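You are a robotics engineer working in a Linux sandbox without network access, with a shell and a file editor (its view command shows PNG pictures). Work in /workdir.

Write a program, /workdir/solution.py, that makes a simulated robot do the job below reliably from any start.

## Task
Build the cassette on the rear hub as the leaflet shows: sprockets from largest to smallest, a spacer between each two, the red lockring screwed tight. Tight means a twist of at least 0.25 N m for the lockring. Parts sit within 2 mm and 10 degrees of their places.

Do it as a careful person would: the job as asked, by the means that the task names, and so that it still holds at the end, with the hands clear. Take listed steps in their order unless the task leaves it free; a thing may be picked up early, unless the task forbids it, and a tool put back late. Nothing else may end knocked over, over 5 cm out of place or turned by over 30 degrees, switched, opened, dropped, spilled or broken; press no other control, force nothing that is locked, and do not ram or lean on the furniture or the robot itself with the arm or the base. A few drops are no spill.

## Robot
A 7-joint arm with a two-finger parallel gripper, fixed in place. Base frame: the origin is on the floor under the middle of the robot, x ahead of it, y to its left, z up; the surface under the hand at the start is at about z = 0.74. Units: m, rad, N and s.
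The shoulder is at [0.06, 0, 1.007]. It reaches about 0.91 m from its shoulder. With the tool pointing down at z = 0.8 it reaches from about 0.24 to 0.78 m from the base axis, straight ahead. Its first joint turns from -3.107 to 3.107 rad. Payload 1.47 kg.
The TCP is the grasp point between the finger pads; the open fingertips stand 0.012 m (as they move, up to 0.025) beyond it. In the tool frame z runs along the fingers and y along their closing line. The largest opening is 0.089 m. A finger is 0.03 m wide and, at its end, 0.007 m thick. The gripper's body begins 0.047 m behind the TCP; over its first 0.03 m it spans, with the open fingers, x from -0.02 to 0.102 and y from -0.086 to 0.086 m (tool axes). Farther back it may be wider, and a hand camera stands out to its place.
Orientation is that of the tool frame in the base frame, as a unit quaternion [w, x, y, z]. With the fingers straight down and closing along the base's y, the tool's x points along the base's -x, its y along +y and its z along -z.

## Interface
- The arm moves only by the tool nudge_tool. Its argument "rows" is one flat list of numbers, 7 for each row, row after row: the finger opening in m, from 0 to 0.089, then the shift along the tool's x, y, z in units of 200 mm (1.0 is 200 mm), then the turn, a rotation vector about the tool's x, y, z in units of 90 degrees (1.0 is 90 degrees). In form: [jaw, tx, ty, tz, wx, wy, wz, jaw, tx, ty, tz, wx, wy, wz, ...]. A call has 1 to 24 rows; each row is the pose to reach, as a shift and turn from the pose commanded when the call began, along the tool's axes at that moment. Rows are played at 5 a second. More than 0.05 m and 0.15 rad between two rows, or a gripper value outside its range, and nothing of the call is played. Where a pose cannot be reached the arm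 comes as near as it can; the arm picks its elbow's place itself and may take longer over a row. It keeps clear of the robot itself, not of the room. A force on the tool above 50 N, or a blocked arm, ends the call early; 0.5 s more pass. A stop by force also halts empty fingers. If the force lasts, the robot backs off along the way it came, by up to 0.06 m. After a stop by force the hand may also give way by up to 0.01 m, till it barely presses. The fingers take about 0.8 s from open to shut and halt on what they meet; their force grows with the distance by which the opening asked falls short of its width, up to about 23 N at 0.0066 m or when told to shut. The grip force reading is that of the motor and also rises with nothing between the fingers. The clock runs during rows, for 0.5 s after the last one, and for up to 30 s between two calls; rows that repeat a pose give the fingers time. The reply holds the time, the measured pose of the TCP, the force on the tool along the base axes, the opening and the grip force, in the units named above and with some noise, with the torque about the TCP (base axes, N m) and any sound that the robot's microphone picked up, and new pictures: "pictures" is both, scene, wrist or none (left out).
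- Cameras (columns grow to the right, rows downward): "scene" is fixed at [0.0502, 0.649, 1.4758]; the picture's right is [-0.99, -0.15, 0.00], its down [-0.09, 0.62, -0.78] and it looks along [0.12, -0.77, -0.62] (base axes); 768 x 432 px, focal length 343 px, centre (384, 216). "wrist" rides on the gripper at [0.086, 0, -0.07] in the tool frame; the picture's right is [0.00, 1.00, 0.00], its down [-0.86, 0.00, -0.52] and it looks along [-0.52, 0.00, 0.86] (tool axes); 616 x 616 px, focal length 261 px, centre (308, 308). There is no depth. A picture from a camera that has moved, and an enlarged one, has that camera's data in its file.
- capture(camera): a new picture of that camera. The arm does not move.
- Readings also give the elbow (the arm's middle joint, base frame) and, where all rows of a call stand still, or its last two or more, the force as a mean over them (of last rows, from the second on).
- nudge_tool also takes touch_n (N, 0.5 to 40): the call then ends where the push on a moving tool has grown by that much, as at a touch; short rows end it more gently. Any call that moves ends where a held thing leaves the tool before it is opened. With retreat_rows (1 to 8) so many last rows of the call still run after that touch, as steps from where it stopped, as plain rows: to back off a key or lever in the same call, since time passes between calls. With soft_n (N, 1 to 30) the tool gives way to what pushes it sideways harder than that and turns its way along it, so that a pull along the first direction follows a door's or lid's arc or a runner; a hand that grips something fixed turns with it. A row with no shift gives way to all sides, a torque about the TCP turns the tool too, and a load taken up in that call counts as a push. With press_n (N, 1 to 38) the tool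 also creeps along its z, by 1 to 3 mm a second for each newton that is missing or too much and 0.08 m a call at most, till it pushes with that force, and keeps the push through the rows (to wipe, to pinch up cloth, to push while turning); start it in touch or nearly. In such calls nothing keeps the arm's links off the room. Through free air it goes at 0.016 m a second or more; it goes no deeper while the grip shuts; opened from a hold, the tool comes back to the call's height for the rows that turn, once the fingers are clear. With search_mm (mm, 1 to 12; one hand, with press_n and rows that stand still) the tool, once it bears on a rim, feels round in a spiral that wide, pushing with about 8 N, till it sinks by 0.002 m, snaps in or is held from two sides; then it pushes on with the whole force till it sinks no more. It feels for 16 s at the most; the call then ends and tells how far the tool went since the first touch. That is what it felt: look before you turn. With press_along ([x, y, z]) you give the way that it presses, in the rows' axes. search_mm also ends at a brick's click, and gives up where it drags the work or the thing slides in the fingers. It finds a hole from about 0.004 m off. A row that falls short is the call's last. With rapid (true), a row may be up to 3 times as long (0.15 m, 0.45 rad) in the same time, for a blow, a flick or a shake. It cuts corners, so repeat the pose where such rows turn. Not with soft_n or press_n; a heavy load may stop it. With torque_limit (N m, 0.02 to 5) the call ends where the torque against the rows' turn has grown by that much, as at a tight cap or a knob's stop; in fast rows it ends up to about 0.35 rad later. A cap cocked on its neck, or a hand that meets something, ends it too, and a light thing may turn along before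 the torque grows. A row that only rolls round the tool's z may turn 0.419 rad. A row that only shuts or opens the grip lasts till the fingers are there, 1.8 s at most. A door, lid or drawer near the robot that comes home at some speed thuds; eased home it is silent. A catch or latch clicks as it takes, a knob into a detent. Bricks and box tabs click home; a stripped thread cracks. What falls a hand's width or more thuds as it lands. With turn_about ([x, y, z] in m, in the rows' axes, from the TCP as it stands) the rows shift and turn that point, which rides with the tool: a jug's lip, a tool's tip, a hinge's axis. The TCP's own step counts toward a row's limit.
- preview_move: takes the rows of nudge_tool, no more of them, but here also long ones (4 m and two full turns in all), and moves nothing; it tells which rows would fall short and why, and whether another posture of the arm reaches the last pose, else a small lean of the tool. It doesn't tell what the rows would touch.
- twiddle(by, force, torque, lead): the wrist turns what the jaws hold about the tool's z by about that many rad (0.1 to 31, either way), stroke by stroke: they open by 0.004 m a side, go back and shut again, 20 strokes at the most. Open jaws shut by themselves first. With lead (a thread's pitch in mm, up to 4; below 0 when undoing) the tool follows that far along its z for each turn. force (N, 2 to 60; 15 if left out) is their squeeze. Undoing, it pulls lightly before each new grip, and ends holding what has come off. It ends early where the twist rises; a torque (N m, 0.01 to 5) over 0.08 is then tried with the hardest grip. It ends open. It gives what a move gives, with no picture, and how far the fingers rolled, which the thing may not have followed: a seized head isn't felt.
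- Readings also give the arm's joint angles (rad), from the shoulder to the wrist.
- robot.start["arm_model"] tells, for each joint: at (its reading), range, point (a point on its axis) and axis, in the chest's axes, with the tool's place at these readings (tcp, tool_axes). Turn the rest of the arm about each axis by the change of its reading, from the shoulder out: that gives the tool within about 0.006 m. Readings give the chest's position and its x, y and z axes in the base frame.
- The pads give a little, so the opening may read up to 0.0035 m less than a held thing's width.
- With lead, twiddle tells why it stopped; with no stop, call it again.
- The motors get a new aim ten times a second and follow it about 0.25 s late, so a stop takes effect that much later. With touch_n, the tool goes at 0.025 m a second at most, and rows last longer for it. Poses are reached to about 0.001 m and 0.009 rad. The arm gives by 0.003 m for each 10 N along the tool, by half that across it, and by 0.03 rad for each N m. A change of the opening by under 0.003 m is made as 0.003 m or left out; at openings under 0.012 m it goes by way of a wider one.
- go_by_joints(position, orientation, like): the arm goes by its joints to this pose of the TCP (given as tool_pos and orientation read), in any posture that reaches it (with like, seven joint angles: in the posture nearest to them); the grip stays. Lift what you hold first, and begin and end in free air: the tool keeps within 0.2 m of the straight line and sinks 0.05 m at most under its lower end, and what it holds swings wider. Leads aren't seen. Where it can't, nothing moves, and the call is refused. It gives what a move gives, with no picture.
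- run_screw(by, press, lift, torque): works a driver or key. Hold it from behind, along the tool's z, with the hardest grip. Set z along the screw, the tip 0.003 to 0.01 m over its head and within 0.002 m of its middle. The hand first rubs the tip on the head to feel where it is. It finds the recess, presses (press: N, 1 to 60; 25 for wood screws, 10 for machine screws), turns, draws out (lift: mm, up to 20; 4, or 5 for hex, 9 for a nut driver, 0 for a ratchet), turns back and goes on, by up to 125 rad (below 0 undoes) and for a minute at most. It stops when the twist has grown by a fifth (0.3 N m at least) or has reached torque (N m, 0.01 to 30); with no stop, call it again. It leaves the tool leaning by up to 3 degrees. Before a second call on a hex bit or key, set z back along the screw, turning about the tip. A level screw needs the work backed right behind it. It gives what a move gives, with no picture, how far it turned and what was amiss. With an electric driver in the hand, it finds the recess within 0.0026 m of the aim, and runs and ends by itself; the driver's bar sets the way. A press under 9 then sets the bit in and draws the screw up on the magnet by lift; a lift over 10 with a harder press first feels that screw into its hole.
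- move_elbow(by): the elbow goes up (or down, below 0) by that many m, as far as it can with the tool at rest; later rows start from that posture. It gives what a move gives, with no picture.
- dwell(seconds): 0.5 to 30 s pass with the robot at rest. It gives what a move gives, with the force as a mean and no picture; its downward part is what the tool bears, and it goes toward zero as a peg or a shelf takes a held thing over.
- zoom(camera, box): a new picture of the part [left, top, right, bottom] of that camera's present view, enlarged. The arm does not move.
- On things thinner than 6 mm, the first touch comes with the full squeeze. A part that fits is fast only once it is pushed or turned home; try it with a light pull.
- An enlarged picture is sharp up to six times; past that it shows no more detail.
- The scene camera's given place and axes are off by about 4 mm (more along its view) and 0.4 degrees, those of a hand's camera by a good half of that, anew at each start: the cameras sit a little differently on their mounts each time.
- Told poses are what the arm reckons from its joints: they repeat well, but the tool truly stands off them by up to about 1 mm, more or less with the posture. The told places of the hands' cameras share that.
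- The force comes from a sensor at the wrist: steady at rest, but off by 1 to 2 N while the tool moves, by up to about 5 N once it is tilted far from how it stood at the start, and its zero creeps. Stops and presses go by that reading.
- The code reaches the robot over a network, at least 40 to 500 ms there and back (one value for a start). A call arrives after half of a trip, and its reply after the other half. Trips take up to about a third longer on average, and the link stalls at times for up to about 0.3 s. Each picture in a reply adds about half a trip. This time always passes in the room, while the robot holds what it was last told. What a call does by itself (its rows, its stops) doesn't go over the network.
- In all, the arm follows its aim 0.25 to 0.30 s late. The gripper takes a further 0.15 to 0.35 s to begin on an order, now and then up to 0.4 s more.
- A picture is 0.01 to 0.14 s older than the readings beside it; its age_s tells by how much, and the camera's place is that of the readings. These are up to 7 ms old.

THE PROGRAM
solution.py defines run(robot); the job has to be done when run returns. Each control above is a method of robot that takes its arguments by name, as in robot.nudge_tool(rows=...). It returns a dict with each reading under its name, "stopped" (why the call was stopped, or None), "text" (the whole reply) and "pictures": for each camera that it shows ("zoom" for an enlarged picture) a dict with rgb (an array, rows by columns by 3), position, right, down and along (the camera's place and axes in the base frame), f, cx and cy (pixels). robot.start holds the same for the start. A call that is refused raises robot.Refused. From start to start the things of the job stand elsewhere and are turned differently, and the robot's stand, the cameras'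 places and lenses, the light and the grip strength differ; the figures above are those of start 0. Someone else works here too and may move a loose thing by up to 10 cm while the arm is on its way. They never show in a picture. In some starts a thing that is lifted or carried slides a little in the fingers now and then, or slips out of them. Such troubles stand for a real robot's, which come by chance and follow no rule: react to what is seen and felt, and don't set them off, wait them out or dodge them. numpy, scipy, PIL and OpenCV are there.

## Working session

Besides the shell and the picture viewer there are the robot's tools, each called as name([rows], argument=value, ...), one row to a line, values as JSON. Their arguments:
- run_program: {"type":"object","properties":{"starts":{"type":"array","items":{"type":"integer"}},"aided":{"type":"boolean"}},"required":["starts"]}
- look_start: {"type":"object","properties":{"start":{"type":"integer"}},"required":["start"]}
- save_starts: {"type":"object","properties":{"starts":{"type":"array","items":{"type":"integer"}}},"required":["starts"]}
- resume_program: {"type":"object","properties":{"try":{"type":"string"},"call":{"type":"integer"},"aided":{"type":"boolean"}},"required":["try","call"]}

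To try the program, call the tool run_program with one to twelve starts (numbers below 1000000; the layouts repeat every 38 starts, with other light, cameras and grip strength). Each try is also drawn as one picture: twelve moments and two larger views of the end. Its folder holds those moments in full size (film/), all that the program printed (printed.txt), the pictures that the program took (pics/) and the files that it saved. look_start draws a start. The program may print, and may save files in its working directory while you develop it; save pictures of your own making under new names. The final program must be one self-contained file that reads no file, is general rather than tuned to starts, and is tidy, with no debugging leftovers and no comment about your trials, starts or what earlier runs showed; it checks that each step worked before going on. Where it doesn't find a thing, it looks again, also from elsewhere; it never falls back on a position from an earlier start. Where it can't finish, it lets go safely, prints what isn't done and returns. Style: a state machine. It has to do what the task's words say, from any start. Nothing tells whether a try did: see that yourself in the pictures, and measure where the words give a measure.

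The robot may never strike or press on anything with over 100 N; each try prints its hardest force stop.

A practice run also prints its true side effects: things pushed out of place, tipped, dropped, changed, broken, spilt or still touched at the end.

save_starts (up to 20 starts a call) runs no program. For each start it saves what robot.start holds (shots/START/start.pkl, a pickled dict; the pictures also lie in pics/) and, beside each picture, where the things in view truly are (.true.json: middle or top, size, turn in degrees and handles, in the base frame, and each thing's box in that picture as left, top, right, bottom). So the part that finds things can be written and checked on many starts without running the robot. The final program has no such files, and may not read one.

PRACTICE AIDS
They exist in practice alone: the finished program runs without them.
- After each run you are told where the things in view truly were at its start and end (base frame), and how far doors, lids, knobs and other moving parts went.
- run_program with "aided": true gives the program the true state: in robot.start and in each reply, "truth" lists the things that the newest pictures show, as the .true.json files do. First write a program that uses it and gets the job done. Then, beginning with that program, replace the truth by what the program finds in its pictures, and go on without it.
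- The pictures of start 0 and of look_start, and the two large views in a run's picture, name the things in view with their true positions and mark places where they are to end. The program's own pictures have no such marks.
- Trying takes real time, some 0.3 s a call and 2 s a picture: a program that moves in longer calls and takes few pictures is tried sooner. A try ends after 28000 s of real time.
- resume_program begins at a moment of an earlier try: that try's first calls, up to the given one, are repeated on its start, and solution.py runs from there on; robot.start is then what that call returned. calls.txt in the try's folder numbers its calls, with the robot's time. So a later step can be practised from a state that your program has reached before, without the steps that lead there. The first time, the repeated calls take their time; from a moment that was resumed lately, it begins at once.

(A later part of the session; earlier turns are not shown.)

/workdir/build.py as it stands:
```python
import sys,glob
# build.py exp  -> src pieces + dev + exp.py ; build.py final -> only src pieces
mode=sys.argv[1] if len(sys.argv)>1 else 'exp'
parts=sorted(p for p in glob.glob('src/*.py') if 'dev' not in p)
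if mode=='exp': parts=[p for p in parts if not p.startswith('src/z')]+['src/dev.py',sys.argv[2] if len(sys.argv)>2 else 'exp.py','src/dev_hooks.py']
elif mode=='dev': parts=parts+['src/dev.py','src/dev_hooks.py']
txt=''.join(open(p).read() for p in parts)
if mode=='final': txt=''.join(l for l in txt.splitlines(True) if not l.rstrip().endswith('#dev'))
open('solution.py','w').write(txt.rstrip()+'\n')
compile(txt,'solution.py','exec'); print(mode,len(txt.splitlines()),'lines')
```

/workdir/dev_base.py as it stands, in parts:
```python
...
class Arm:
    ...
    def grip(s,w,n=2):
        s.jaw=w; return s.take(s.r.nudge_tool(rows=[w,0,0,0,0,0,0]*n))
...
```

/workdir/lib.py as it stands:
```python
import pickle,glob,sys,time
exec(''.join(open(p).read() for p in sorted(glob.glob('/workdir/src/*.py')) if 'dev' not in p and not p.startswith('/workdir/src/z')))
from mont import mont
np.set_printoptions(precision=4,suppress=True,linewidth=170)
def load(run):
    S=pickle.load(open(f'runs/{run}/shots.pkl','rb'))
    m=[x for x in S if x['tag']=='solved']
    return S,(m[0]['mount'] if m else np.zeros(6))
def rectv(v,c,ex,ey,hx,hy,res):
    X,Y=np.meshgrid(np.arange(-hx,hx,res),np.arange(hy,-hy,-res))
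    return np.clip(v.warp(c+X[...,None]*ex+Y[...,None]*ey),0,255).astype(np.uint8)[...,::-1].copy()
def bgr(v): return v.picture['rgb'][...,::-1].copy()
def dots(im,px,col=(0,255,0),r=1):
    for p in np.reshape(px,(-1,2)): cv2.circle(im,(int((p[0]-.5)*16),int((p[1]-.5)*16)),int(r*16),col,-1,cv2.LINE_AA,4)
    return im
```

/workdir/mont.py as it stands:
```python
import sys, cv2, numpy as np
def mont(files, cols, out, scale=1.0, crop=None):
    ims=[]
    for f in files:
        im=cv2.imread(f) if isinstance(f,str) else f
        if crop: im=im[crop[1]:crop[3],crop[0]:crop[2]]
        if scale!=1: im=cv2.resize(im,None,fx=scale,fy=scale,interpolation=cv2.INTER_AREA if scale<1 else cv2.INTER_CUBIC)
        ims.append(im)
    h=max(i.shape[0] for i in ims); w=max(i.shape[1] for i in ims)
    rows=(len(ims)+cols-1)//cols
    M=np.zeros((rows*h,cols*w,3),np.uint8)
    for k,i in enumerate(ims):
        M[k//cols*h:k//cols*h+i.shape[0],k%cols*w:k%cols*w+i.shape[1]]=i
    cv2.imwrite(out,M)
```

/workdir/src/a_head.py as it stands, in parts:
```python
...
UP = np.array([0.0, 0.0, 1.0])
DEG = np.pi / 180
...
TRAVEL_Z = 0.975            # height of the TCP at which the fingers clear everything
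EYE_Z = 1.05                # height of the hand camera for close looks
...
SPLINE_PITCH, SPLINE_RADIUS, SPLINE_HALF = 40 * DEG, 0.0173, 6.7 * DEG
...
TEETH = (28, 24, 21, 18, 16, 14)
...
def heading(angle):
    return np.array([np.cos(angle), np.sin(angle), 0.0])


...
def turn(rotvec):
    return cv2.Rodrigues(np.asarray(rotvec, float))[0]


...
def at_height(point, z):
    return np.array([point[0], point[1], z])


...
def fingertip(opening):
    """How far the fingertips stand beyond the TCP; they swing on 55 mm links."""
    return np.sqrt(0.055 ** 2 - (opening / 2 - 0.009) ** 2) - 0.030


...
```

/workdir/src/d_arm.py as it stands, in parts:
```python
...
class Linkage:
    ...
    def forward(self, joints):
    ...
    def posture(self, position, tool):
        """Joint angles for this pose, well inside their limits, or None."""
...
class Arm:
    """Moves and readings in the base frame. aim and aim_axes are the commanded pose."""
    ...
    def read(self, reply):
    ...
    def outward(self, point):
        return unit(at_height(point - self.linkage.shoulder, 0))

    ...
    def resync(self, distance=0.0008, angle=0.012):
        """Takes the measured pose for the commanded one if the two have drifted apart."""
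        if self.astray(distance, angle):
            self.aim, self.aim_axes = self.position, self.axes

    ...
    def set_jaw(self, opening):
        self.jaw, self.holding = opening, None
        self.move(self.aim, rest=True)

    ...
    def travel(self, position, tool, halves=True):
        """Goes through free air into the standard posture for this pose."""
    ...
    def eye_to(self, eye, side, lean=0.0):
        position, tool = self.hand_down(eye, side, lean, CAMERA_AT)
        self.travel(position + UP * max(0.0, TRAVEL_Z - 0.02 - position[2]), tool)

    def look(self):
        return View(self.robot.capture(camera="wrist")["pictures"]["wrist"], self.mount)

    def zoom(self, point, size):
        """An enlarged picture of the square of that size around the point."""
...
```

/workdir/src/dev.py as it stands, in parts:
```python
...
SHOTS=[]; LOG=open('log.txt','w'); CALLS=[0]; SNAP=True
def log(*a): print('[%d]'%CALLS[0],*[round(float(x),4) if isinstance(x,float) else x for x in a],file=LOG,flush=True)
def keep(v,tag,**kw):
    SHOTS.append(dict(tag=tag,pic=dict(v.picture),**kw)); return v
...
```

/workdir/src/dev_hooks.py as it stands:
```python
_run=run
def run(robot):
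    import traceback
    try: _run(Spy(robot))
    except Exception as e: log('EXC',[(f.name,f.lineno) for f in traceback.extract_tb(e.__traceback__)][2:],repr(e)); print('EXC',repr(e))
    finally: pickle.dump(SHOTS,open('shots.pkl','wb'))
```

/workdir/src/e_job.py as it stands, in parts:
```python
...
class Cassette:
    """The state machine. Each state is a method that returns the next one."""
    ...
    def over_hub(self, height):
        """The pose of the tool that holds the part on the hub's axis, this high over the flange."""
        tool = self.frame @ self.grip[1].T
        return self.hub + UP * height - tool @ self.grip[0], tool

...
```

```bash
cd /workdir && python3 rep.py 030
```

```text
030_start3 |28 |s |24 low39.7 |s |21 |s |18 slid(2,-0,0) |s |16 gap0.9 |s gap-0.9 |14 |L twid( 18) tw0.05/28N [367]EXC [('prove_lockring', 922)] SystemError('not tight')
030_start4 |28 |s |24 |s |21 |s |18 |s |16 |s |14 |L twid( 18) tw0.05/28N [374]EXC [('prove_lockring', 922)] SystemError('not tight')
030_start8 |28 clr52 |s |24 slid(1,-0,3) |s |21 |s |18 |s [229]TROUBLE fit_ring the axle was not felt [ 0.5874 -0.1388 0.9188] 525.5 [229]EXC [('recover', 933)] SystemError('trouble with a part in hand')
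030_start10 |28 |s |24 |s |21 [140]TROUBLE pick_sprocket the part slipped out of the fingers [0.6771 0.1948 1.0305] 338.8 |21 [143]TROUBLE find_sprocket the sprocket is not in its slot [0.528 0.1116 0.9803] 343.0 |21 [148]TROUBLE find_sprocket the sprocket is not in its slot [0.529 0.1053 0.9803] 350.9 |21 [153]TROUBLE find_sprocket the sprocket is not in its slot [0.5292 0.1048 0.9806] 358.7 |21 [158]TROUBLE find_sprocket the sprocket is not in its slot [0.5296 0.1045 0.9798] 366.7 |21 [163]TROUBLE find_sprocket the sprocket is not in its slot [0.5293 0.1043 0.9799] 374.8 |21 [168]TROUBLE find_sprocket the sprocket is not in its slot [0.529 0.1048 0.98 ] 382.6 [168]EXC [('find_sprocket', 695)] Trouble('the sprocket is not in its slot')
030_start13 |28 clr65 gap1.1 |s |24 |s low33.9 gap18.3 [128]EXC [('press_home', 891)] SystemError('not home')
030_start22 |28 slid(-0,-0,8) |s |24 |s |21 |s |18 |s [239]TROUBLE fit_ring the axle was not felt [ 0.3538 -0.5479 0.9194] 620.5 [239]EXC [('recover', 933)] SystemError('trouble with a part in hand')
030_start24 |28 clr45 |s |24 |s |21 |s |18 |s |16 |s |14 gap8.1 [322]EXC [('press_home', 891)] SystemError('not home')
030_start30 |28 |s |24 |s |21 slid(2,-0,6) |s |18 |s |16 slid(2,-0,4) |s |14 |L twid( 18) tw0.05/28N [376]EXC [('prove_lockring', 922)] SystemError('not tight')
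```

```bash
cd /workdir
for s in 3 4 30; do grep "twiddle\|twists\|lowered" runs/030_start$s/log.txt | tail -3 | cut -c1-220; done; echo; sed -n '220,229p' runs/030_start8/trace.txt | cut -c1-200; echo; sed -n '230,239p' runs/030_start22/trace.txt | cut -c1-200; echo; sed -n '133,141p' runs/030_start10/trace.txt | cut -c1-200; grep "sprocket" runs/030_start10/log.txt | grep -v TROUBLE | sed -n '3,5p'| cut -c1-150; tail -9 runs/030_start24/log.txt | cut -c1-130;  tail -8 runs/030_start13/log.txt | cut -c1-130
```

```text
[338] lowered 0.0379 0.0351
[342] twiddle None 17.802 [-0.0002  0.0006  0.0614]
[366] twists [0.02 0.03 0.03 0.04 0.04 0.04 0.04 0.04 0.05 0.04 0.05 0.04 0.02 0.04 0.02 0.03 0.04 0.05 0.04 0.05] 27.8
[345] lowered 0.0388 0.0353
[349] twiddle None 17.977 [0.0005 0.0006 0.0607]
[373] twists [0.04 0.02 0.03 0.02 0.02 0.02 0.04 0.03 0.03 0.05 0.03 0.04 0.05 0.04 0.04 0.05 0.04 0.04 0.02 0.02] 27.7
[347] lowered 0.0389 0.0353
[351] twiddle None 18.151 [ 0.0001 -0.0001  0.0603]
[375] twists [0.03 0.04 0.05 0.03 0.04 0.03 0.04 0.04 0.04 0.04 0.04 0.04 0.01 0.03 0.04 0.05 0.04 0.04 0.04 0.04] 27.9

220 nudge_tool {} (3, [0.0, 0.0, 0.0, 0.0, 0.0, 0.0, 0.0]) -> 500.5 [0.6141, -0.4077, 0.7765] F [0.02, -0.09, 0.1] T [0.04, -0.01, -0.03] w 0.0411 J  
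221 nudge_tool {} (8, [0.0, -0.0, 0.0, -25.0, 0.0, 0.0, 0.0]) -> 502.8 [0.6144, -0.4083, 0.8019] F [-0.06, -0.08, -0.02] T [0.03, -0.05, -0.02] w 0.0411 J  
222 nudge_tool {} (9, [0.0, -0.0, 0.0, -173.3, 2.9, 0.6, 0.0]) -> 505.3 [0.614, -0.408, 0.9755] F [-0.22, 0.04, 0.26] T [-0.01, -0.06, -0.03] w 0.0411 J  
223 go_by_joints {}  -> 507.9 [0.6107, -0.1505, 0.9745] F [0.0, -0.2, 0.0] T [0.02, -0.04, -0.02] w 0.0407 J [-0.264, 0.337, -0.003, 1.583, 0.0, 1.22, 0.721] 
224 nudge_tool {} (3, [0.0, 0.0, 0.0, 38.4, 0.0, 0.0, 0.0]) -> 509.9 [0.6101, -0.1504, 0.9367] F [0.04, -0.18, -0.08] T [0.0, -0.03, -0.02] w 0.0407 J  
225 nudge_tool {'touch_n': 2.0} (18, [0.0, 0.0, 0.0, 17.5, 0.0, 0.0, 0.0]) -> 514.2 [0.61, -0.1506, 0.919] F [0.1, -0.2, -0.1] T [0.02, -0.01, -0.02] w 0.0407 J  
226 nudge_tool {} (3, [0.0, 0.0, 0.0, 0.0, 0.0, 0.0, 0.0]) -> 515.5 [0.61, -0.1506, 0.9192] F [0.0, -0.14, -0.02] T [0.0, -0.02, -0.02] w 0.0407 J  
227 nudge_tool {'touch_n': 1.5} (22, [0.0, 0.0, -26.0, 0.0, 0.0, 0.0, 0.0]) -> 518.7 [0.6204, -0.1442, 0.9195] F [-0.3, -0.4, 0.3] T [0.01, -0.04, -0.03] w 0.0407 J  stopped in row 12: the force on th
228 nudge_tool {} (5, [0.0, 0.0, 11.9, 0.0, 0.0, 0.0, 0.0]) -> 520.4 [0.6105, -0.1503, 0.919] F [-0.08, 0.05, 0.0] T [-0.03, -0.04, -0.03] w 0.0407 J  
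229 nudge_tool {'touch_n': 1.5} (22, [0.0, -22.5, 13.0, 0.0, 0.0, 0.0, 0.0]) -> 525.5 [0.5874, -0.1388, 0.9188] F [0.3, -0.2, 0.2] T [0.02, 0.01, -0.03] w 0.0407 J  

230 nudge_tool {} (3, [0.0, 0.0, 0.0, 0.0, 0.0, 0.0, 0.0]) -> 595.1 [0.1341, -0.635, 0.7768] F [-0.12, -0.17, 0.49] T [0.03, -0.02, 0.0] w 0.0413 J  
231 nudge_tool {} (8, [0.0, 0.0, 0.0, -25.0, 0.0, 0.0, 0.0]) -> 597.6 [0.1344, -0.6346, 0.8023] F [0.06, -0.17, 0.33] T [0.03, 0.03, 0.01] w 0.0413 J  
232 nudge_tool {} (9, [0.0, 0.0, 0.0, -173.3, 0.0, 0.0, 0.0]) -> 600.4 [0.1344, -0.635, 0.9751] F [0.18, -0.13, 0.41] T [0.04, 0.04, 0.01] w 0.0413 J  
233 go_by_joints {}  -> 602.0 [0.3625, -0.5733, 0.9749] F [-0.2, -0.5, 0.4] T [0.07, -0.02, -0.01] w 0.0413 J [-1.068, 0.66, -0.028, 1.091, 0.019, 1.391, 0.688] 
234 nudge_tool {} (3, [0.0, 0.0, 0.0, 37.2, 0.0, 0.0, 0.0]) -> 603.5 [0.3619, -0.5731, 0.9379] F [0.14, -0.61, 0.03] T [0.09, 0.02, 0.02] w 0.0413 J  
235 nudge_tool {'touch_n': 2.0} (18, [0.0, 0.0, 0.0, 17.5, 0.0, 0.0, 0.0]) -> 608.1 [0.3622, -0.5731, 0.9208] F [-0.1, -0.4, 0.6] T [0.07, -0.01, 0.0] w 0.0413 J  
236 nudge_tool {} (3, [0.0, 0.0, 0.0, 0.0, 0.0, 0.0, 0.0]) -> 609.7 [0.3622, -0.5732, 0.9209] F [-0.06, -0.42, 0.63] T [0.07, 0.0, 0.0] w 0.0413 J  
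237 nudge_tool {'touch_n': 1.5} (22, [0.0, 0.0, -26.0, 0.1, 0.0, 0.0, 0.0]) -> 613.2 [0.3731, -0.5757, 0.9207] F [0.2, -0.3, 0.8] T [0.07, 0.07, 0.01] w 0.0413 J  stopped in row 13: the force on the t
238 nudge_tool {} (5, [0.0, -0.1, 11.7, 0.6, -0.2, 0.0, 0.0]) -> 615.1 [0.3616, -0.5727, 0.9198] F [0.22, -0.53, 0.2] T [0.11, 0.05, 0.0] w 0.0413 J  
239 nudge_tool {'touch_n': 1.5} (22, [0.0, -22.5, 13.0, -0.0, 0.0, 0.0, 0.0]) -> 620.5 [0.3538, -0.5479, 0.9194] F [0.2, 0.0, 0.5] T [0.02, 0.04, 0.01] w 0.0413 J  

133 zoom {'camera': 'wrist'}  -> None None F None T None w None J  
134 go_by_joints {}  -> 324.9 [0.6769, 0.1947, 0.9745] F [0.0, 0.8, -0.5] T [-0.1, -0.02, 0.01] w 0.0385 J [0.295, 0.599, 0.023, 1.199, -0.028, 1.3, -1.23] 
135 nudge_tool {} (4, [24.0, -0.0, -3.8, 74.9, 0.0, 0.0, 0.0]) -> 326.6 [0.6767, 0.1947, 0.8999] F [0.18, 0.63, -0.52] T [-0.08, -0.03, 0.0] w 0.0245 J  
136 nudge_tool {'touch_n': 3.0} (6, [24.0, -0.0, -1.4, 27.9, 0.0, 0.0, 0.0]) -> 328.6 [0.6767, 0.1949, 0.8722] F [0.0, 0.4, 0.3] T [-0.06, 0.0, 0.0] w 0.0245 J  
137 nudge_tool {'touch_n': 3.0} (12, [24.0, -0.0, 0.0, 35.1, 0.0, 0.0, 0.0]) -> 331.9 [0.678, 0.1949, 0.837] F [-0.2, 0.8, 0.0] T [-0.12, -0.03, 0.0] w 0.0245 J  
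138 nudge_tool {} (3, [0.0, 0.0, 0.0, 0.0, 0.0, 0.0, 0.0]) -> 333.9 [0.678, 0.1949, 0.8372] F [0.24, 0.67, 0.03] T [-0.1, -0.02, 0.0] w 0.0021 J  
139 nudge_tool {} (8, [0.0, -0.0, -0.0, -25.0, 0.0, 0.0, 0.0]) -> 336.4 [0.6772, 0.195, 0.8618] F [-0.13, 0.64, -0.93] T [-0.12, 0.0, -0.01] w 0.0021 J  
140 nudge_tool {} (9, [0.0, 0.0, 8.4, -167.8, 0.0, 0.0, 0.0]) -> 338.8 [0.6771, 0.1948, 1.0305] F [-0.11, 0.42, 0.26] T [-0.06, 0.01, 0.0] w 0.0 J  stopped in row 9: the held thing left the tool; the 
141 nudge_tool {} (3, [24.0, 0.0, 0.0, 0.0, 0.0, 0.0, 0.0]) -> 340.9 [0.677, 0.195, 1.0304] F [0.1, 0.46, 0.02] T [-0.07, 0.0, 0.0] w 0.0241 J  
[133] sprocket [0.6805 0.1947 0.7932] [268.7859   2.8767  10.1369] 0.6601
[143] sprocket [0.6825 0.1962 0.7929] [265.6076   2.657    9.9418] 0.1417
[148] sprocket [0.6887 0.1933 0.7931] [272.8475   0.6523  11.474 ] 0.1727
[294] pressed -0.0005 0.0326
[295] == part 14
[297] sprocket [0.5511 0.1186 0.7792] [246.4963  -0.3476   9.6599] 0.4544
[302] pinched 24.9 slant 0.0 0.1769
[313] felt [ 0.6 -0.   0. ] 0.0124 0.0002
[315] lowered None 0.0431
[321] pressed 0.0081 0.0425
[322] snap not home
[322] EXC [('press_home', 891)] SystemError('not home')
[103] == part spacer
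[105] ring (0.939995288848877, array([ 0.5565, -0.3127,  0.757 ])) [-0.0023 -0.002   0.    ]
[105] ring grip [0.     0.     0.0197] [ 0.  0. -1.] 0.0 0.1547
[121] felt [-0.6 -1.2  0. ] 0.0128 0.0
[123] lowered 0.0339 0.0143
[127] pressed 0.0183 0.0362
[128] snap not home
[128] EXC [('press_home', 891)] SystemError('not home')
```

```bash
cd /workdir && python3 - <<'E'
exec(open('lib.py').read())
ims=[]
for r in ('030_start8','030_start22'):
    f=cv2.imread(f'runs/{r}/film.png'); ims.append(cv2.resize(f[700:940,840:1080],(400,400),interpolation=cv2.INTER_CUBIC))
for r in ('030_start13','030_start24'):
    S,_=load(r); ims+=[cv2.resize(s['pic']['rgb'][...,::-1],(400,400),interpolation=cv2.INTER_AREA) for s in S if s['tag']=='not home']
mont(ims,4,'v/m.png')
E
tail -3 runs/030_start24/calls.txt; tail -3 runs/030_start13/calls.txt; grep hub runs/030_start24/log.txt runs/030_start13/log.txt | cut -c1-120
```

```text
319 703.6 s nudge_tool
320 706.8 s nudge_tool
321 706.8 s zoom
126 277.9 s nudge_tool
127 282.1 s nudge_tool
128 282.2 s zoom
runs/030_start24/log.txt:[17] hub [ 0.6601 -0.1001  0.8527] 10.0928 [-0.0012 -0.0003  0.0029 -0.0002  0.0015  0.0002] 0.
runs/030_start13/log.txt:[17] hub [ 0.6107 -0.1003  0.8516] 10.0358 [ 0.0011  0.0018 -0.0011 -0.0006  0.0018  0.0016] 0.
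```

View /workdir/v/m.png

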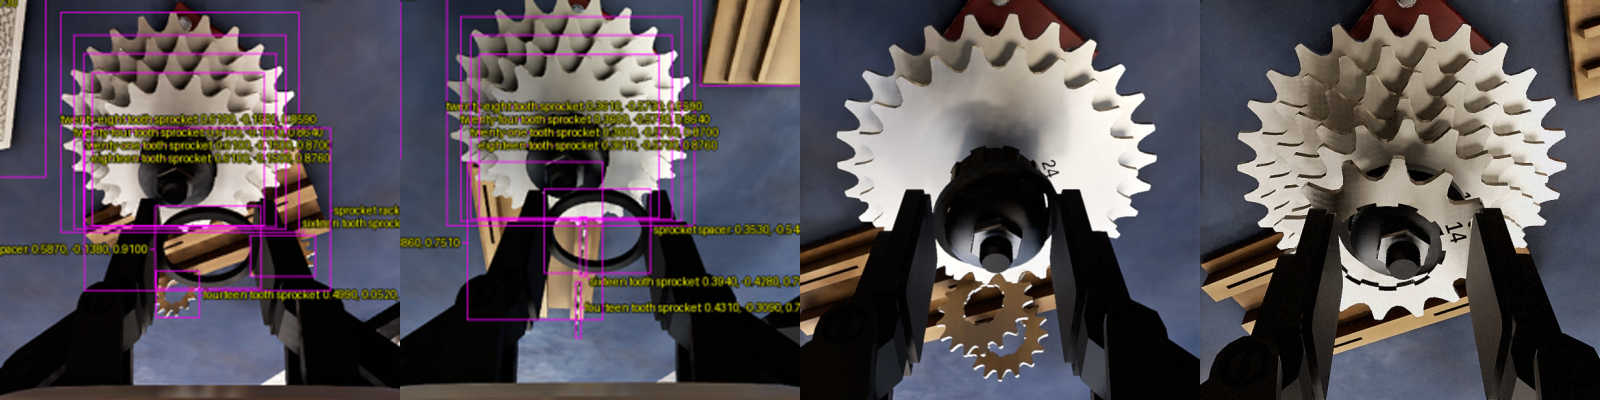

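```bash
cd /workdir && cat >> src/dev.py <<'E'
def truth(robot,name=''):
    r=robot.capture(camera='wrist'); T=r.get('truth',[])
    return [(t['name'][:12],t['centre'],t['yaw'],t['tilt']) for t in T if name in t['name']]
E
cat > exp.py <<'E'
def run(robot):
    arm=Arm(robot); arm.jaw=0.038; tips=fingertip(.038); z0=.8522
    top=lambda: sorted(truth(robot),key=lambda t:-t[1][2] if t[0]!='leaflet' else 0)[0]
    log(top(),arm.position[2]-tips-z0)
    for k in range(2):
        p=arm.position; t=arm.reply['t']
        r=robot.nudge_tool(rows=[.038,0,0,0,0,0,0]*2,press_n=8,search_mm=6); arm.read(r)
        log({k:v for k,v in r.items() if k not in('text','pictures','truth','joint angles','elbow','chest position','chest axes','orientation')},arm.position-p,arm.position[2]-tips-z0,r['t']-t); log(top())
        arm.resync(0,0)
        if arm.position[2]-p[2]<-.003: break
E
python3 build.py exp
```

```text
exp 980 lines
```

resume_program(try="030_start13", call=127, aided=true)

```text
start 13: the program ran to its end; ended at 300 s after 3 calls; force stops 0; side effects: cs spacer0 is still touched; picture: runs/031_start13/film.png
truly, at the start (base frame, m): twenty-eight tooth sprocket middle [0.555, 0.014, 0.806], turned -119.0 degrees; sprocket spacer middle [0.556, -0.312, 0.759], turned -66.0 degrees; twenty-four tooth sprocket middle [0.616, 0.124, 0.798], turned -119.0 degrees; sprocket spacer middle [0.586, -0.381, 0.759], turned -66.0 degrees; twenty-one tooth sprocket middle [0.572, 0.148, 0.793], turned -119.0 degrees; sprocket spacer middle [0.616, -0.449, 0.759], turned -66.0 degrees; eighteen tooth sprocket middle [0.512, 0.038, 0.787], turned -119.0 degrees; sprocket spacer middle [0.625, -0.281, 0.759], turned -66.0 degrees; sixteen tooth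 sprocket middle [0.47, 0.061, 0.783], turned -119.0 degrees; sprocket spacer middle [0.655, -0.35, 0.759], turned -66.0 degrees; fourteen tooth sprocket middle [0.53, 0.171, 0.779], turned -119.0 degrees; lockring middle [0.686, -0.419, 0.761], turned -66.0 degrees
truly, at the end (base frame, m): twenty-eight tooth sprocket middle [0.61, -0.1, 0.859], turned 150.0 degrees; sprocket spacer middle [0.61, -0.1, 0.881], turned -55.0 degrees; twenty-four tooth sprocket middle [0.61, -0.099, 0.864], turned 150.0 degrees; sprocket spacer middle [0.586, -0.381, 0.759], turned -66.0 degrees; twenty-one tooth sprocket middle [0.572, 0.148, 0.793], turned -119.0 degrees; sprocket spacer middle [0.616, -0.449, 0.759], turned -66.0 degrees; eighteen tooth sprocket middle [0.512, 0.038, 0.787], turned -119.0 degrees; sixteen tooth sprocket middle [0.47, 0.061, 0.783], turned -119.0 degrees; sprocket spacer middle [0.655, -0.35, 0.759], turned -66.0 degrees; fourteen tooth sprocket middle [0.53, 0.171, 0.779], turned -119.0 degrees; lockring middle [0.686, -0.419, 0.761], turned -66.0 degrees; sprocket rack middle [0.543, 0.09, 0.751], turned -119.0 degrees; leaflet middle [0.891, -0.106, 0.873], turned -103.0 degrees; spacer board middle [0.621, -0.365, 0.748], turned -66.0 degrees
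```

resume_program(try="030_start24", call=320, aided=true)

```text
start 24: the program ran to its end; ended at 740 s after 5 calls; force stops 0; side effects: cs cog14 is still touched; picture: runs/032_start24/film.png
truly, at the start (base frame, m): twenty-eight tooth sprocket middle [0.59, -0.035, 0.806], turned -114.0 degrees; sprocket spacer middle [0.572, -0.211, 0.759], turned -122.0 degrees; twenty-four tooth sprocket middle [0.641, 0.079, 0.798], turned -114.0 degrees; sprocket spacer middle [0.533, -0.275, 0.759], turned -122.0 degrees; twenty-one tooth sprocket middle [0.595, 0.099, 0.793], turned -114.0 degrees; sprocket spacer middle [0.493, -0.338, 0.759], turned -122.0 degrees; eighteen tooth sprocket middle [0.546, -0.015, 0.787], turned -114.0 degrees; sprocket spacer middle [0.637, -0.251, 0.759], turned -122.0 degrees; sixteen tooth sprocket middle [0.501, 0.004, 0.783], turned -114.0 degrees; sprocket spacer middle [0.597, -0.315, 0.759], turned -122.0 degrees; fourteen tooth sprocket middle [0.551, 0.119, 0.779], turned -114.0 degrees; lockring middle [0.558, -0.379, 0.761], turned -122.0 degrees
truly, at the end (base frame, m): twenty-eight tooth sprocket middle [0.66, -0.1, 0.859], turned 150.0 degrees; twenty-four tooth sprocket middle [0.66, -0.1, 0.864], turned 151.0 degrees; twenty-one tooth sprocket middle [0.66, -0.1, 0.87], turned 151.0 degrees; eighteen tooth sprocket middle [0.66, -0.1, 0.875], turned 150.0 degrees; sixteen tooth sprocket middle [0.66, -0.1, 0.88], turned 149.0 degrees; fourteen tooth sprocket middle [0.66, -0.1, 0.886], turned 149.0 degrees; lockring middle [0.558, -0.379, 0.761], turned -122.0 degrees; sprocket rack middle [0.57, 0.039, 0.751], turned -114.0 degrees; spacer board middle [0.565, -0.295, 0.748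], turned -122.0 degrees; leaflet middle [0.937, -0.083, 0.873], turned -89.0 degrees
```

```bash
cd /workdir && cut -c1-620 runs/031_start13/log.txt runs/032_start24/log.txt
```

```text
[1] ('sprocket spa', [0.61, -0.1, 0.883], -56.0, 11) 0.0355
[2] {'stopped': None, 't': 299.6, 'tool_pos': [0.6115, -0.099, 0.9048], 'wrist_force': [-0.7, -1.5, 7.6], 'mean force': [-0.43, -0.82, 7.54], 'wrist_torque': [-0.12, 0.21, 0.05], 'gripper_width': 0.0388, 'grip_force': 2.5, "joints allow a turn about the tool's z of": [2.443, -4.363], 'the tool went since the first touch': [0.0002, 0.0002, -0.0058]} [ 0.0006  0.0006 -0.007 ] 0.0285 17.5
[3] ('sprocket spa', [0.61, -0.1, 0.881], -55.0, 7)
[1] ('fourteen too', [0.66, -0.1, 0.886], 150.0, 0) 0.0354
[2] {'stopped': None, 't': 722.6, 'tool_pos': [0.6581, -0.101, 0.9112], 'wrist_force': [5.1, 0.1, 7.1], 'mean force': [2.38, -0.02, 7.51], 'wrist_torque': [0.05, -0.13, 0.03], 'gripper_width': 0.0369, 'grip_force': 1.8, "joints allow a turn about the tool's z of": [2.793, -4.014], 'the tool went since the first touch': [-0.003, -0.0009, -0.0002]} [-0.0025 -0.0009 -0.0005] 0.0349 17.3
[3] ('fourteen too', [0.66, -0.1, 0.886], 148.0, 0)
[4] {'stopped': None, 't': 739.6, 'tool_pos': [0.6612, -0.1055, 0.911], 'wrist_force': [-1.2, 2.2, 7.5], 'mean force': [-0.25, 1.73, 7.66], 'wrist_torque': [0.11, 0.04, 0.04], 'gripper_width': 0.038, 'grip_force': 0.3, "joints allow a turn about the tool's z of": [2.618, -4.014], 'the tool went since the first touch': [0.0034, -0.0045, -0.0001]} [ 0.0031 -0.0045 -0.0002] 0.0347 17.0
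[5] ('fourteen too', [0.66, -0.1, 0.886], 149.0, 0)
```

```bash
cd /workdir
cat > exp.py <<'E'
def run(robot):
    J=Cassette(robot); arm=J.arm; rng=np.random.default_rng(int(abs(robot.start['tool_pos'][1])*1e6))
    s=J.begin
    while s!=J.next_part: s=s()
    order=[0,1,2,3,4,6,8,10,11]
    for d in order:
        J.done=d
        try:
            s=J.next_part
            rise=arm.rise; arm.rise=lambda z: None
            while s not in (J.carry_sprocket,J.fit_ring): s=s()
            arm.rise=rise
            u=rng.uniform(0.15,1.6)
            top=1.03 if J.part in TEETH else TRAVEL_Z
            arm.rise(arm.aim[2]+min(u,1)*(top-arm.aim[2]))
            if u>1:
                if J.part in TEETH:
                    J.frame=max((turn(UP*sp) for sp in J.spline+SPLINE_PITCH*(np.arange(9)+.5)),key=lambda f:(f@J.grip[1].T)[:,2]@heading(J.approach))
                    j=arm.linkage.posture(*J.over_hub(1.03-J.hub[2]))
                else: j=arm.linkage.posture(at_height(J.hub,.96),J.hub_tool)
                p,t=arm.linkage.forward(arm.joints+(u-1)*(j-arm.joints))[:2]; arm.travel(p,t)
            arm.set_jaw(0.024 if J.part in TEETH else 0.06); log('dropped',J.part,u,arm.position)
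            if J.part not in TEETH: J.rings[J.part]=[r for r in J.rings[J.part] if np.linalg.norm(r-J.found)>.01]
            arm.rise(TRAVEL_Z)
        except Trouble as e:
            arm.rise=rise; log('TROUBLE',J.part,e); arm.set_jaw(.03); arm.rise(TRAVEL_Z)
    arm.set_jaw(0.024); T={}
    def tr():
        for t in robot.capture(camera='wrist').get('truth',[]): T[(t['name'],tuple(t['centre']))]=t
    for place in (J.rack[0],J.hub,J.board[0]):
        out=arm.outward(place); left=np.cross(UP,out)
        for shift,side,lean in ((-0.03*out,out,21),(-0.15*out,out,30)):
            arm.eye_to(at_height(place+shift,1.12),side,lean*DEG); keep(arm.look(),'scan',mount=arm.mount); tr()
    for t in list(T.values()):
        c=np.array(t['centre'])
        if ('tooth' in t['name']) and c[2]>.7 and np.linalg.norm(c[:2])<.85:
            out=arm.outward(c); left=np.cross(UP,out)
            for shift,side,lean in ((-0.08*out+0.09*left,out+left,9),(-0.08*out-0.09*left,out-left,9)):
                try: arm.eye_to(at_height(c+shift,EYE_Z),side,lean*DEG); keep(arm.zoom(c,0.16),'close',name=t['name'],mount=arm.mount)
                except Trouble as e: log('no view',t['name'])
    SHOTS.append(dict(tag='truth',T=list(T.values()),rack=J.rack,board=J.board,hub=J.hub))
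    SHOTS[:]=[s for s in SHOTS if s['tag'] in('scan','close','truth')]
E
python3 build.py exp
```

```text
exp 1012 lines
```

run_program(starts=[0,5,9,12,21], aided=true)

```text
start 0: the program ran to its end; ended at 296 s after 156 calls; force stops 0; side effects: none; picture: runs/033_start0/film.png
truly, at the start (base frame, m): twenty-eight tooth sprocket middle [0.709, 0.019, 0.806], turned -72.0 degrees; sprocket spacer middle [0.586, -0.303, 0.759], turned -125.0 degrees; twenty-four tooth sprocket middle [0.67, 0.138, 0.798], turned -72.0 degrees; sprocket spacer middle [0.543, -0.365, 0.759], turned -125.0 degrees; twenty-one tooth sprocket middle [0.623, 0.122, 0.793], turned -72.0 degrees; sprocket spacer middle [0.499, -0.426, 0.759], turned -125.0 degrees; eighteen tooth sprocket middle [0.663, 0.003, 0.787], turned -72.0 degrees; sprocket spacer middle [0.648, -0.347, 0.759], turned -125.0 degrees; sixteen tooth sprocket middle [0.617, -0.012, 0.783], turned -71.0 degrees; sprocket spacer middle [0.605, -0.409, 0.759], turned -125.0 degrees; fourteen tooth sprocket middle [0.577, 0.107, 0.779], turned -71.0 degrees; lockring middle [0.561, -0.47, 0.761], turned -125.0 degrees
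truly, at the end (base frame, m): twenty-eight tooth sprocket middle [0.702, 0.016, 0.806], turned -72.0 degrees; twenty-four tooth sprocket middle [0.694, 0.125, 0.758], turned -82.0 degrees; sprocket spacer middle [0.543, -0.365, 0.759], turned -125.0 degrees; twenty-one tooth sprocket middle [0.594, 0.112, 0.795], turned -78.0 degrees; sprocket spacer middle [0.499, -0.426, 0.759], turned -125.0 degrees; eighteen tooth sprocket middle [0.634, -0.007, 0.788], turned -79.0 degrees; sixteen tooth sprocket middle [0.609, -0.015, 0.783], turned -72.0 degrees; fourteen tooth sprocket middle [0.57, 0.104, 0.779], turned -72.0 degrees; lockring middle [0.549, -0.448, 0.759], turned -132.0 degrees; sprocket rack middle [0.639, 0.058, 0.751], turned -71.0 degrees

start 5: the program ran to its end; ended at 245 s after 155 calls; force stops 0; side effects: none; picture: runs/033_start5/film.png
truly, at the start (base frame, m): twenty-eight tooth sprocket middle [0.698, 0.076, 0.806], turned -89.0 degrees; sprocket spacer middle [0.597, -0.167, 0.759], turned -93.0 degrees; twenty-four tooth sprocket middle [0.695, 0.201, 0.798], turned -89.0 degrees; sprocket spacer middle [0.593, -0.242, 0.759], turned -93.0 degrees; twenty-one tooth sprocket middle [0.645, 0.199, 0.793], turned -89.0 degrees; sprocket spacer middle [0.59, -0.317, 0.759], turned -93.0 degrees; eighteen tooth sprocket middle [0.649, 0.074, 0.787], turned -89.0 degrees; sprocket spacer middle [0.673, -0.171, 0.759], turned -93.0 degrees; sixteen tooth sprocket middle [0.601, 0.073, 0.783], turned -88.0 degrees; sprocket spacer middle [0.669, -0.246, 0.759], turned -93.0 degrees; fourteen tooth sprocket middle [0.597, 0.198, 0.779], turned -88.0 degrees; lockring middle [0.666, -0.321, 0.761], turned -93.0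 degrees; spacer board middle [0.631, -0.244, 0.748], turned -93.0 degrees
truly, at the end (base frame, m): twenty-eight tooth sprocket middle [0.662, 0.075, 0.805], turned -94.0 degrees; sprocket spacer middle [0.849, -0.201, 0.742], turned -15.0 degrees; twenty-four tooth sprocket middle [0.721, 0.188, 0.757], turned -92.0 degrees; sprocket spacer middle [0.593, -0.242, 0.759], turned -93.0 degrees; twenty-one tooth sprocket middle [0.64, 0.182, 0.763], turned -155.0 degrees; sprocket spacer middle [0.59, -0.317, 0.759], turned -93.0 degrees; eighteen tooth sprocket middle [0.646, 0.075, 0.787], turned -88.0 degrees; sixteen tooth sprocket middle [0.599, 0.073, 0.783], turned -87.0 degrees; sprocket spacer middle [0.669, -0.246, 0.759], turned -93.0 degrees; fourteen tooth sprocket middle [0.562, 0.138, 0.753], turned 175.0 degrees; lockring middle [0.702, -0.289, 0.753], turned 73.0 degrees; sprocket rack middle [0.646, 0.135, 0.751], turned -87.0 degrees; spacer board middle [0.631, -0.244, 0.748], turned -93.0 degrees

start 9: the program ran to its end; ended at 262 s after 156 calls; force stops 0; side effects: none; picture: runs/033_start9/film.png
truly, at the start (base frame, m): twenty-eight tooth sprocket middle [0.684, 0.103, 0.806], turned -58.0 degrees; sprocket spacer middle [0.535, -0.237, 0.759], turned -102.0 degrees; twenty-four tooth sprocket middle [0.618, 0.209, 0.798], turned -58.0 degrees; sprocket spacer middle [0.52, -0.311, 0.759], turned -102.0 degrees; twenty-one tooth sprocket middle [0.576, 0.183, 0.793], turned -58.0 degrees; sprocket spacer middle [0.505, -0.384, 0.759], turned -102.0 degrees; eighteen tooth sprocket middle [0.643, 0.077, 0.787], turned -58.0 degrees; sprocket spacer middle [0.61, -0.253, 0.759], turned -102.0 degrees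; sixteen tooth sprocket middle [0.602, 0.051, 0.783], turned -58.0 degrees; sprocket spacer middle [0.594, -0.326, 0.759], turned -102.0 degrees; fourteen tooth sprocket middle [0.535, 0.157, 0.779], turned -58.0 degrees; lockring middle [0.58, -0.4, 0.761], turned -102.0 degrees; spacer board middle [0.557, -0.318, 0.748], turned -102.0 degrees
truly, at the end (base frame, m): twenty-eight tooth sprocket middle [0.677, 0.098, 0.806], turned -59.0 degrees; twenty-four tooth sprocket middle [0.581, 0.182, 0.796], turned -61.0 degrees; twenty-one tooth sprocket middle [0.57, 0.178, 0.792], turned -59.0 degrees; eighteen tooth sprocket middle [0.6, 0.049, 0.786], turned -60.0 degrees; sixteen tooth sprocket middle [0.594, 0.045, 0.783], turned -59.0 degrees; fourteen tooth sprocket middle [0.483, 0.124, 0.741], turned -67.0 degrees; lockring middle [0.619, -0.197, 0.761], turned -130.0 degrees; sprocket rack middle [0.607, 0.124, 0.751], turned -58.0 degrees

start 12: the program ran to its end; ended at 242 s after 121 calls; force stops 0; side effects: cs cog21 was dropped, not set down; cs cog28 was dropped, not set down; cs cog24 was dropped, not set down; picture: runs/033_start12/film.png
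truly, at the start (base frame, m): twenty-eight tooth sprocket middle [0.516, -0.094, 0.806], turned -126.0 degrees; sprocket spacer middle [0.516, -0.285, 0.759], turned -98.0 degrees; twenty-four tooth sprocket middle [0.589, 0.007, 0.798], turned -126.0 degrees; sprocket spacer middle [0.505, -0.359, 0.759], turned -98.0 degrees; twenty-one tooth sprocket middle [0.549, 0.036, 0.793], turned -126.0 degrees; sprocket spacer middle [0.494, -0.433, 0.759], turned -98.0 degrees; eighteen tooth sprocket middle [0.476, -0.066, 0.787], turned -126.0 degrees; sprocket spacer middle [0.591, -0.296, 0.759], turned -98.0 degrees; sixteen tooth sprocket middle [0.437, -0.038, 0.783], turned -126.0 degrees; sprocket spacer middle [0.58, -0.37, 0.759], turned -98.0 degrees; fourteen tooth sprocket middle [0.51, 0.064, 0.779], turned -126.0 degrees; lockring middle [0.57, -0.444, 0.761], turned -98.0 degrees
truly, at the end (base frame, m): twenty-eight tooth sprocket middle [0.515, -0.094, 0.806], turned -126.0 degrees; sprocket spacer middle [0.503, -0.246, 0.751], turned -86.0 degrees; twenty-four tooth sprocket middle [0.64, 0.039, 0.758], turned -34.0 degrees; sprocket spacer middle [0.505, -0.359, 0.759], turned -98.0 degrees; twenty-one tooth sprocket middle [0.544, 0.032, 0.763], turned -137.0 degrees; sprocket spacer middle [0.494, -0.433, 0.759], turned -98.0 degrees; eighteen tooth sprocket middle [0.488, -0.069, 0.763], turned -132.0 degrees; sprocket spacer middle [0.735, -0.213, 0.742], turned 72.0 degrees; sixteen tooth sprocket middle [0.463, -0.018, 0.763], turned -131.0 degrees; sprocket spacer middle [0.58, -0.37, 0.759], turned -98.0 degrees; fourteen tooth sprocket middle [0.476, 0.086, 0.746], turned -136.0 degrees; lockring middle [0.707, -0.392, 0.744], turned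 -80.0 degrees; sprocket rack middle [0.513, -0.019, 0.751], turned -125.0 degrees
EXC Trouble('a place is out of reach')

start 21: the program ran to its end; ended at 261 s after 156 calls; force stops 0; side effects: none; picture: runs/033_start21/film.png
truly, at the start (base frame, m): twenty-eight tooth sprocket middle [0.315, 0.596, 0.806], turned -11.0 degrees; sprocket spacer middle [0.49, 0.312, 0.759], turned -41.0 degrees; twenty-four tooth sprocket middle [0.192, 0.618, 0.798], turned -11.0 degrees; sprocket spacer middle [0.547, 0.263, 0.759], turned -41.0 degrees; twenty-one tooth sprocket middle [0.183, 0.569, 0.793], turned -11.0 degrees; sprocket spacer middle [0.604, 0.214, 0.759], turned -41.0 degrees; eighteen tooth sprocket middle [0.306, 0.547, 0.787], turned -11.0 degrees; sprocket spacer middle [0.54, 0.369, 0.759], turned -41.0 degrees; sixteen tooth sprocket middle [0.298, 0.5, 0.783], turned -10.0 degrees; sprocket spacer middle [0.596, 0.32, 0.759], turned -41.0 degrees; fourteen tooth sprocket middle [0.175, 0.522, 0.779], turned -10.0 degrees; lockring middle [0.653, 0.272, 0.761], turned -41.0 degrees; spacer board middle [0.572, 0.292, 0.748], turned -41.0 degrees
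truly, at the end (base frame, m): twenty-eight tooth sprocket middle [0.315, 0.591, 0.806], turned -11.0 degrees; sprocket spacer middle [0.519, 0.346, 0.757], turned -49.0 degrees; twenty-four tooth sprocket middle [0.186, 0.589, 0.801], turned -15.0 degrees; sprocket spacer middle [0.547, 0.263, 0.759], turned -41.0 degrees; twenty-one tooth sprocket middle [0.182, 0.565, 0.792], turned -11.0 degrees; sprocket spacer middle [0.604, 0.214, 0.759], turned -41.0 degrees; eighteen tooth sprocket middle [0.298, 0.501, 0.786], turned -12.0 degrees; sprocket spacer middle [0.539, 0.369, 0.759], turned -47.0 degrees; sixteen tooth sprocket middle [0.297, 0.495, 0.783], turned -11.0 degrees; sprocket spacer middle [0.596, 0.32, 0.759], turned -41.0 degrees; fourteen tooth sprocket middle [0.172, 0.508, 0.787], turned -14.0 degrees; lockring middle [0.692, 0.346, 0.744], turned -44.0 degrees; sprocket rack middle [0.247, 0.557, 0.751], turned -10.0 degrees
```

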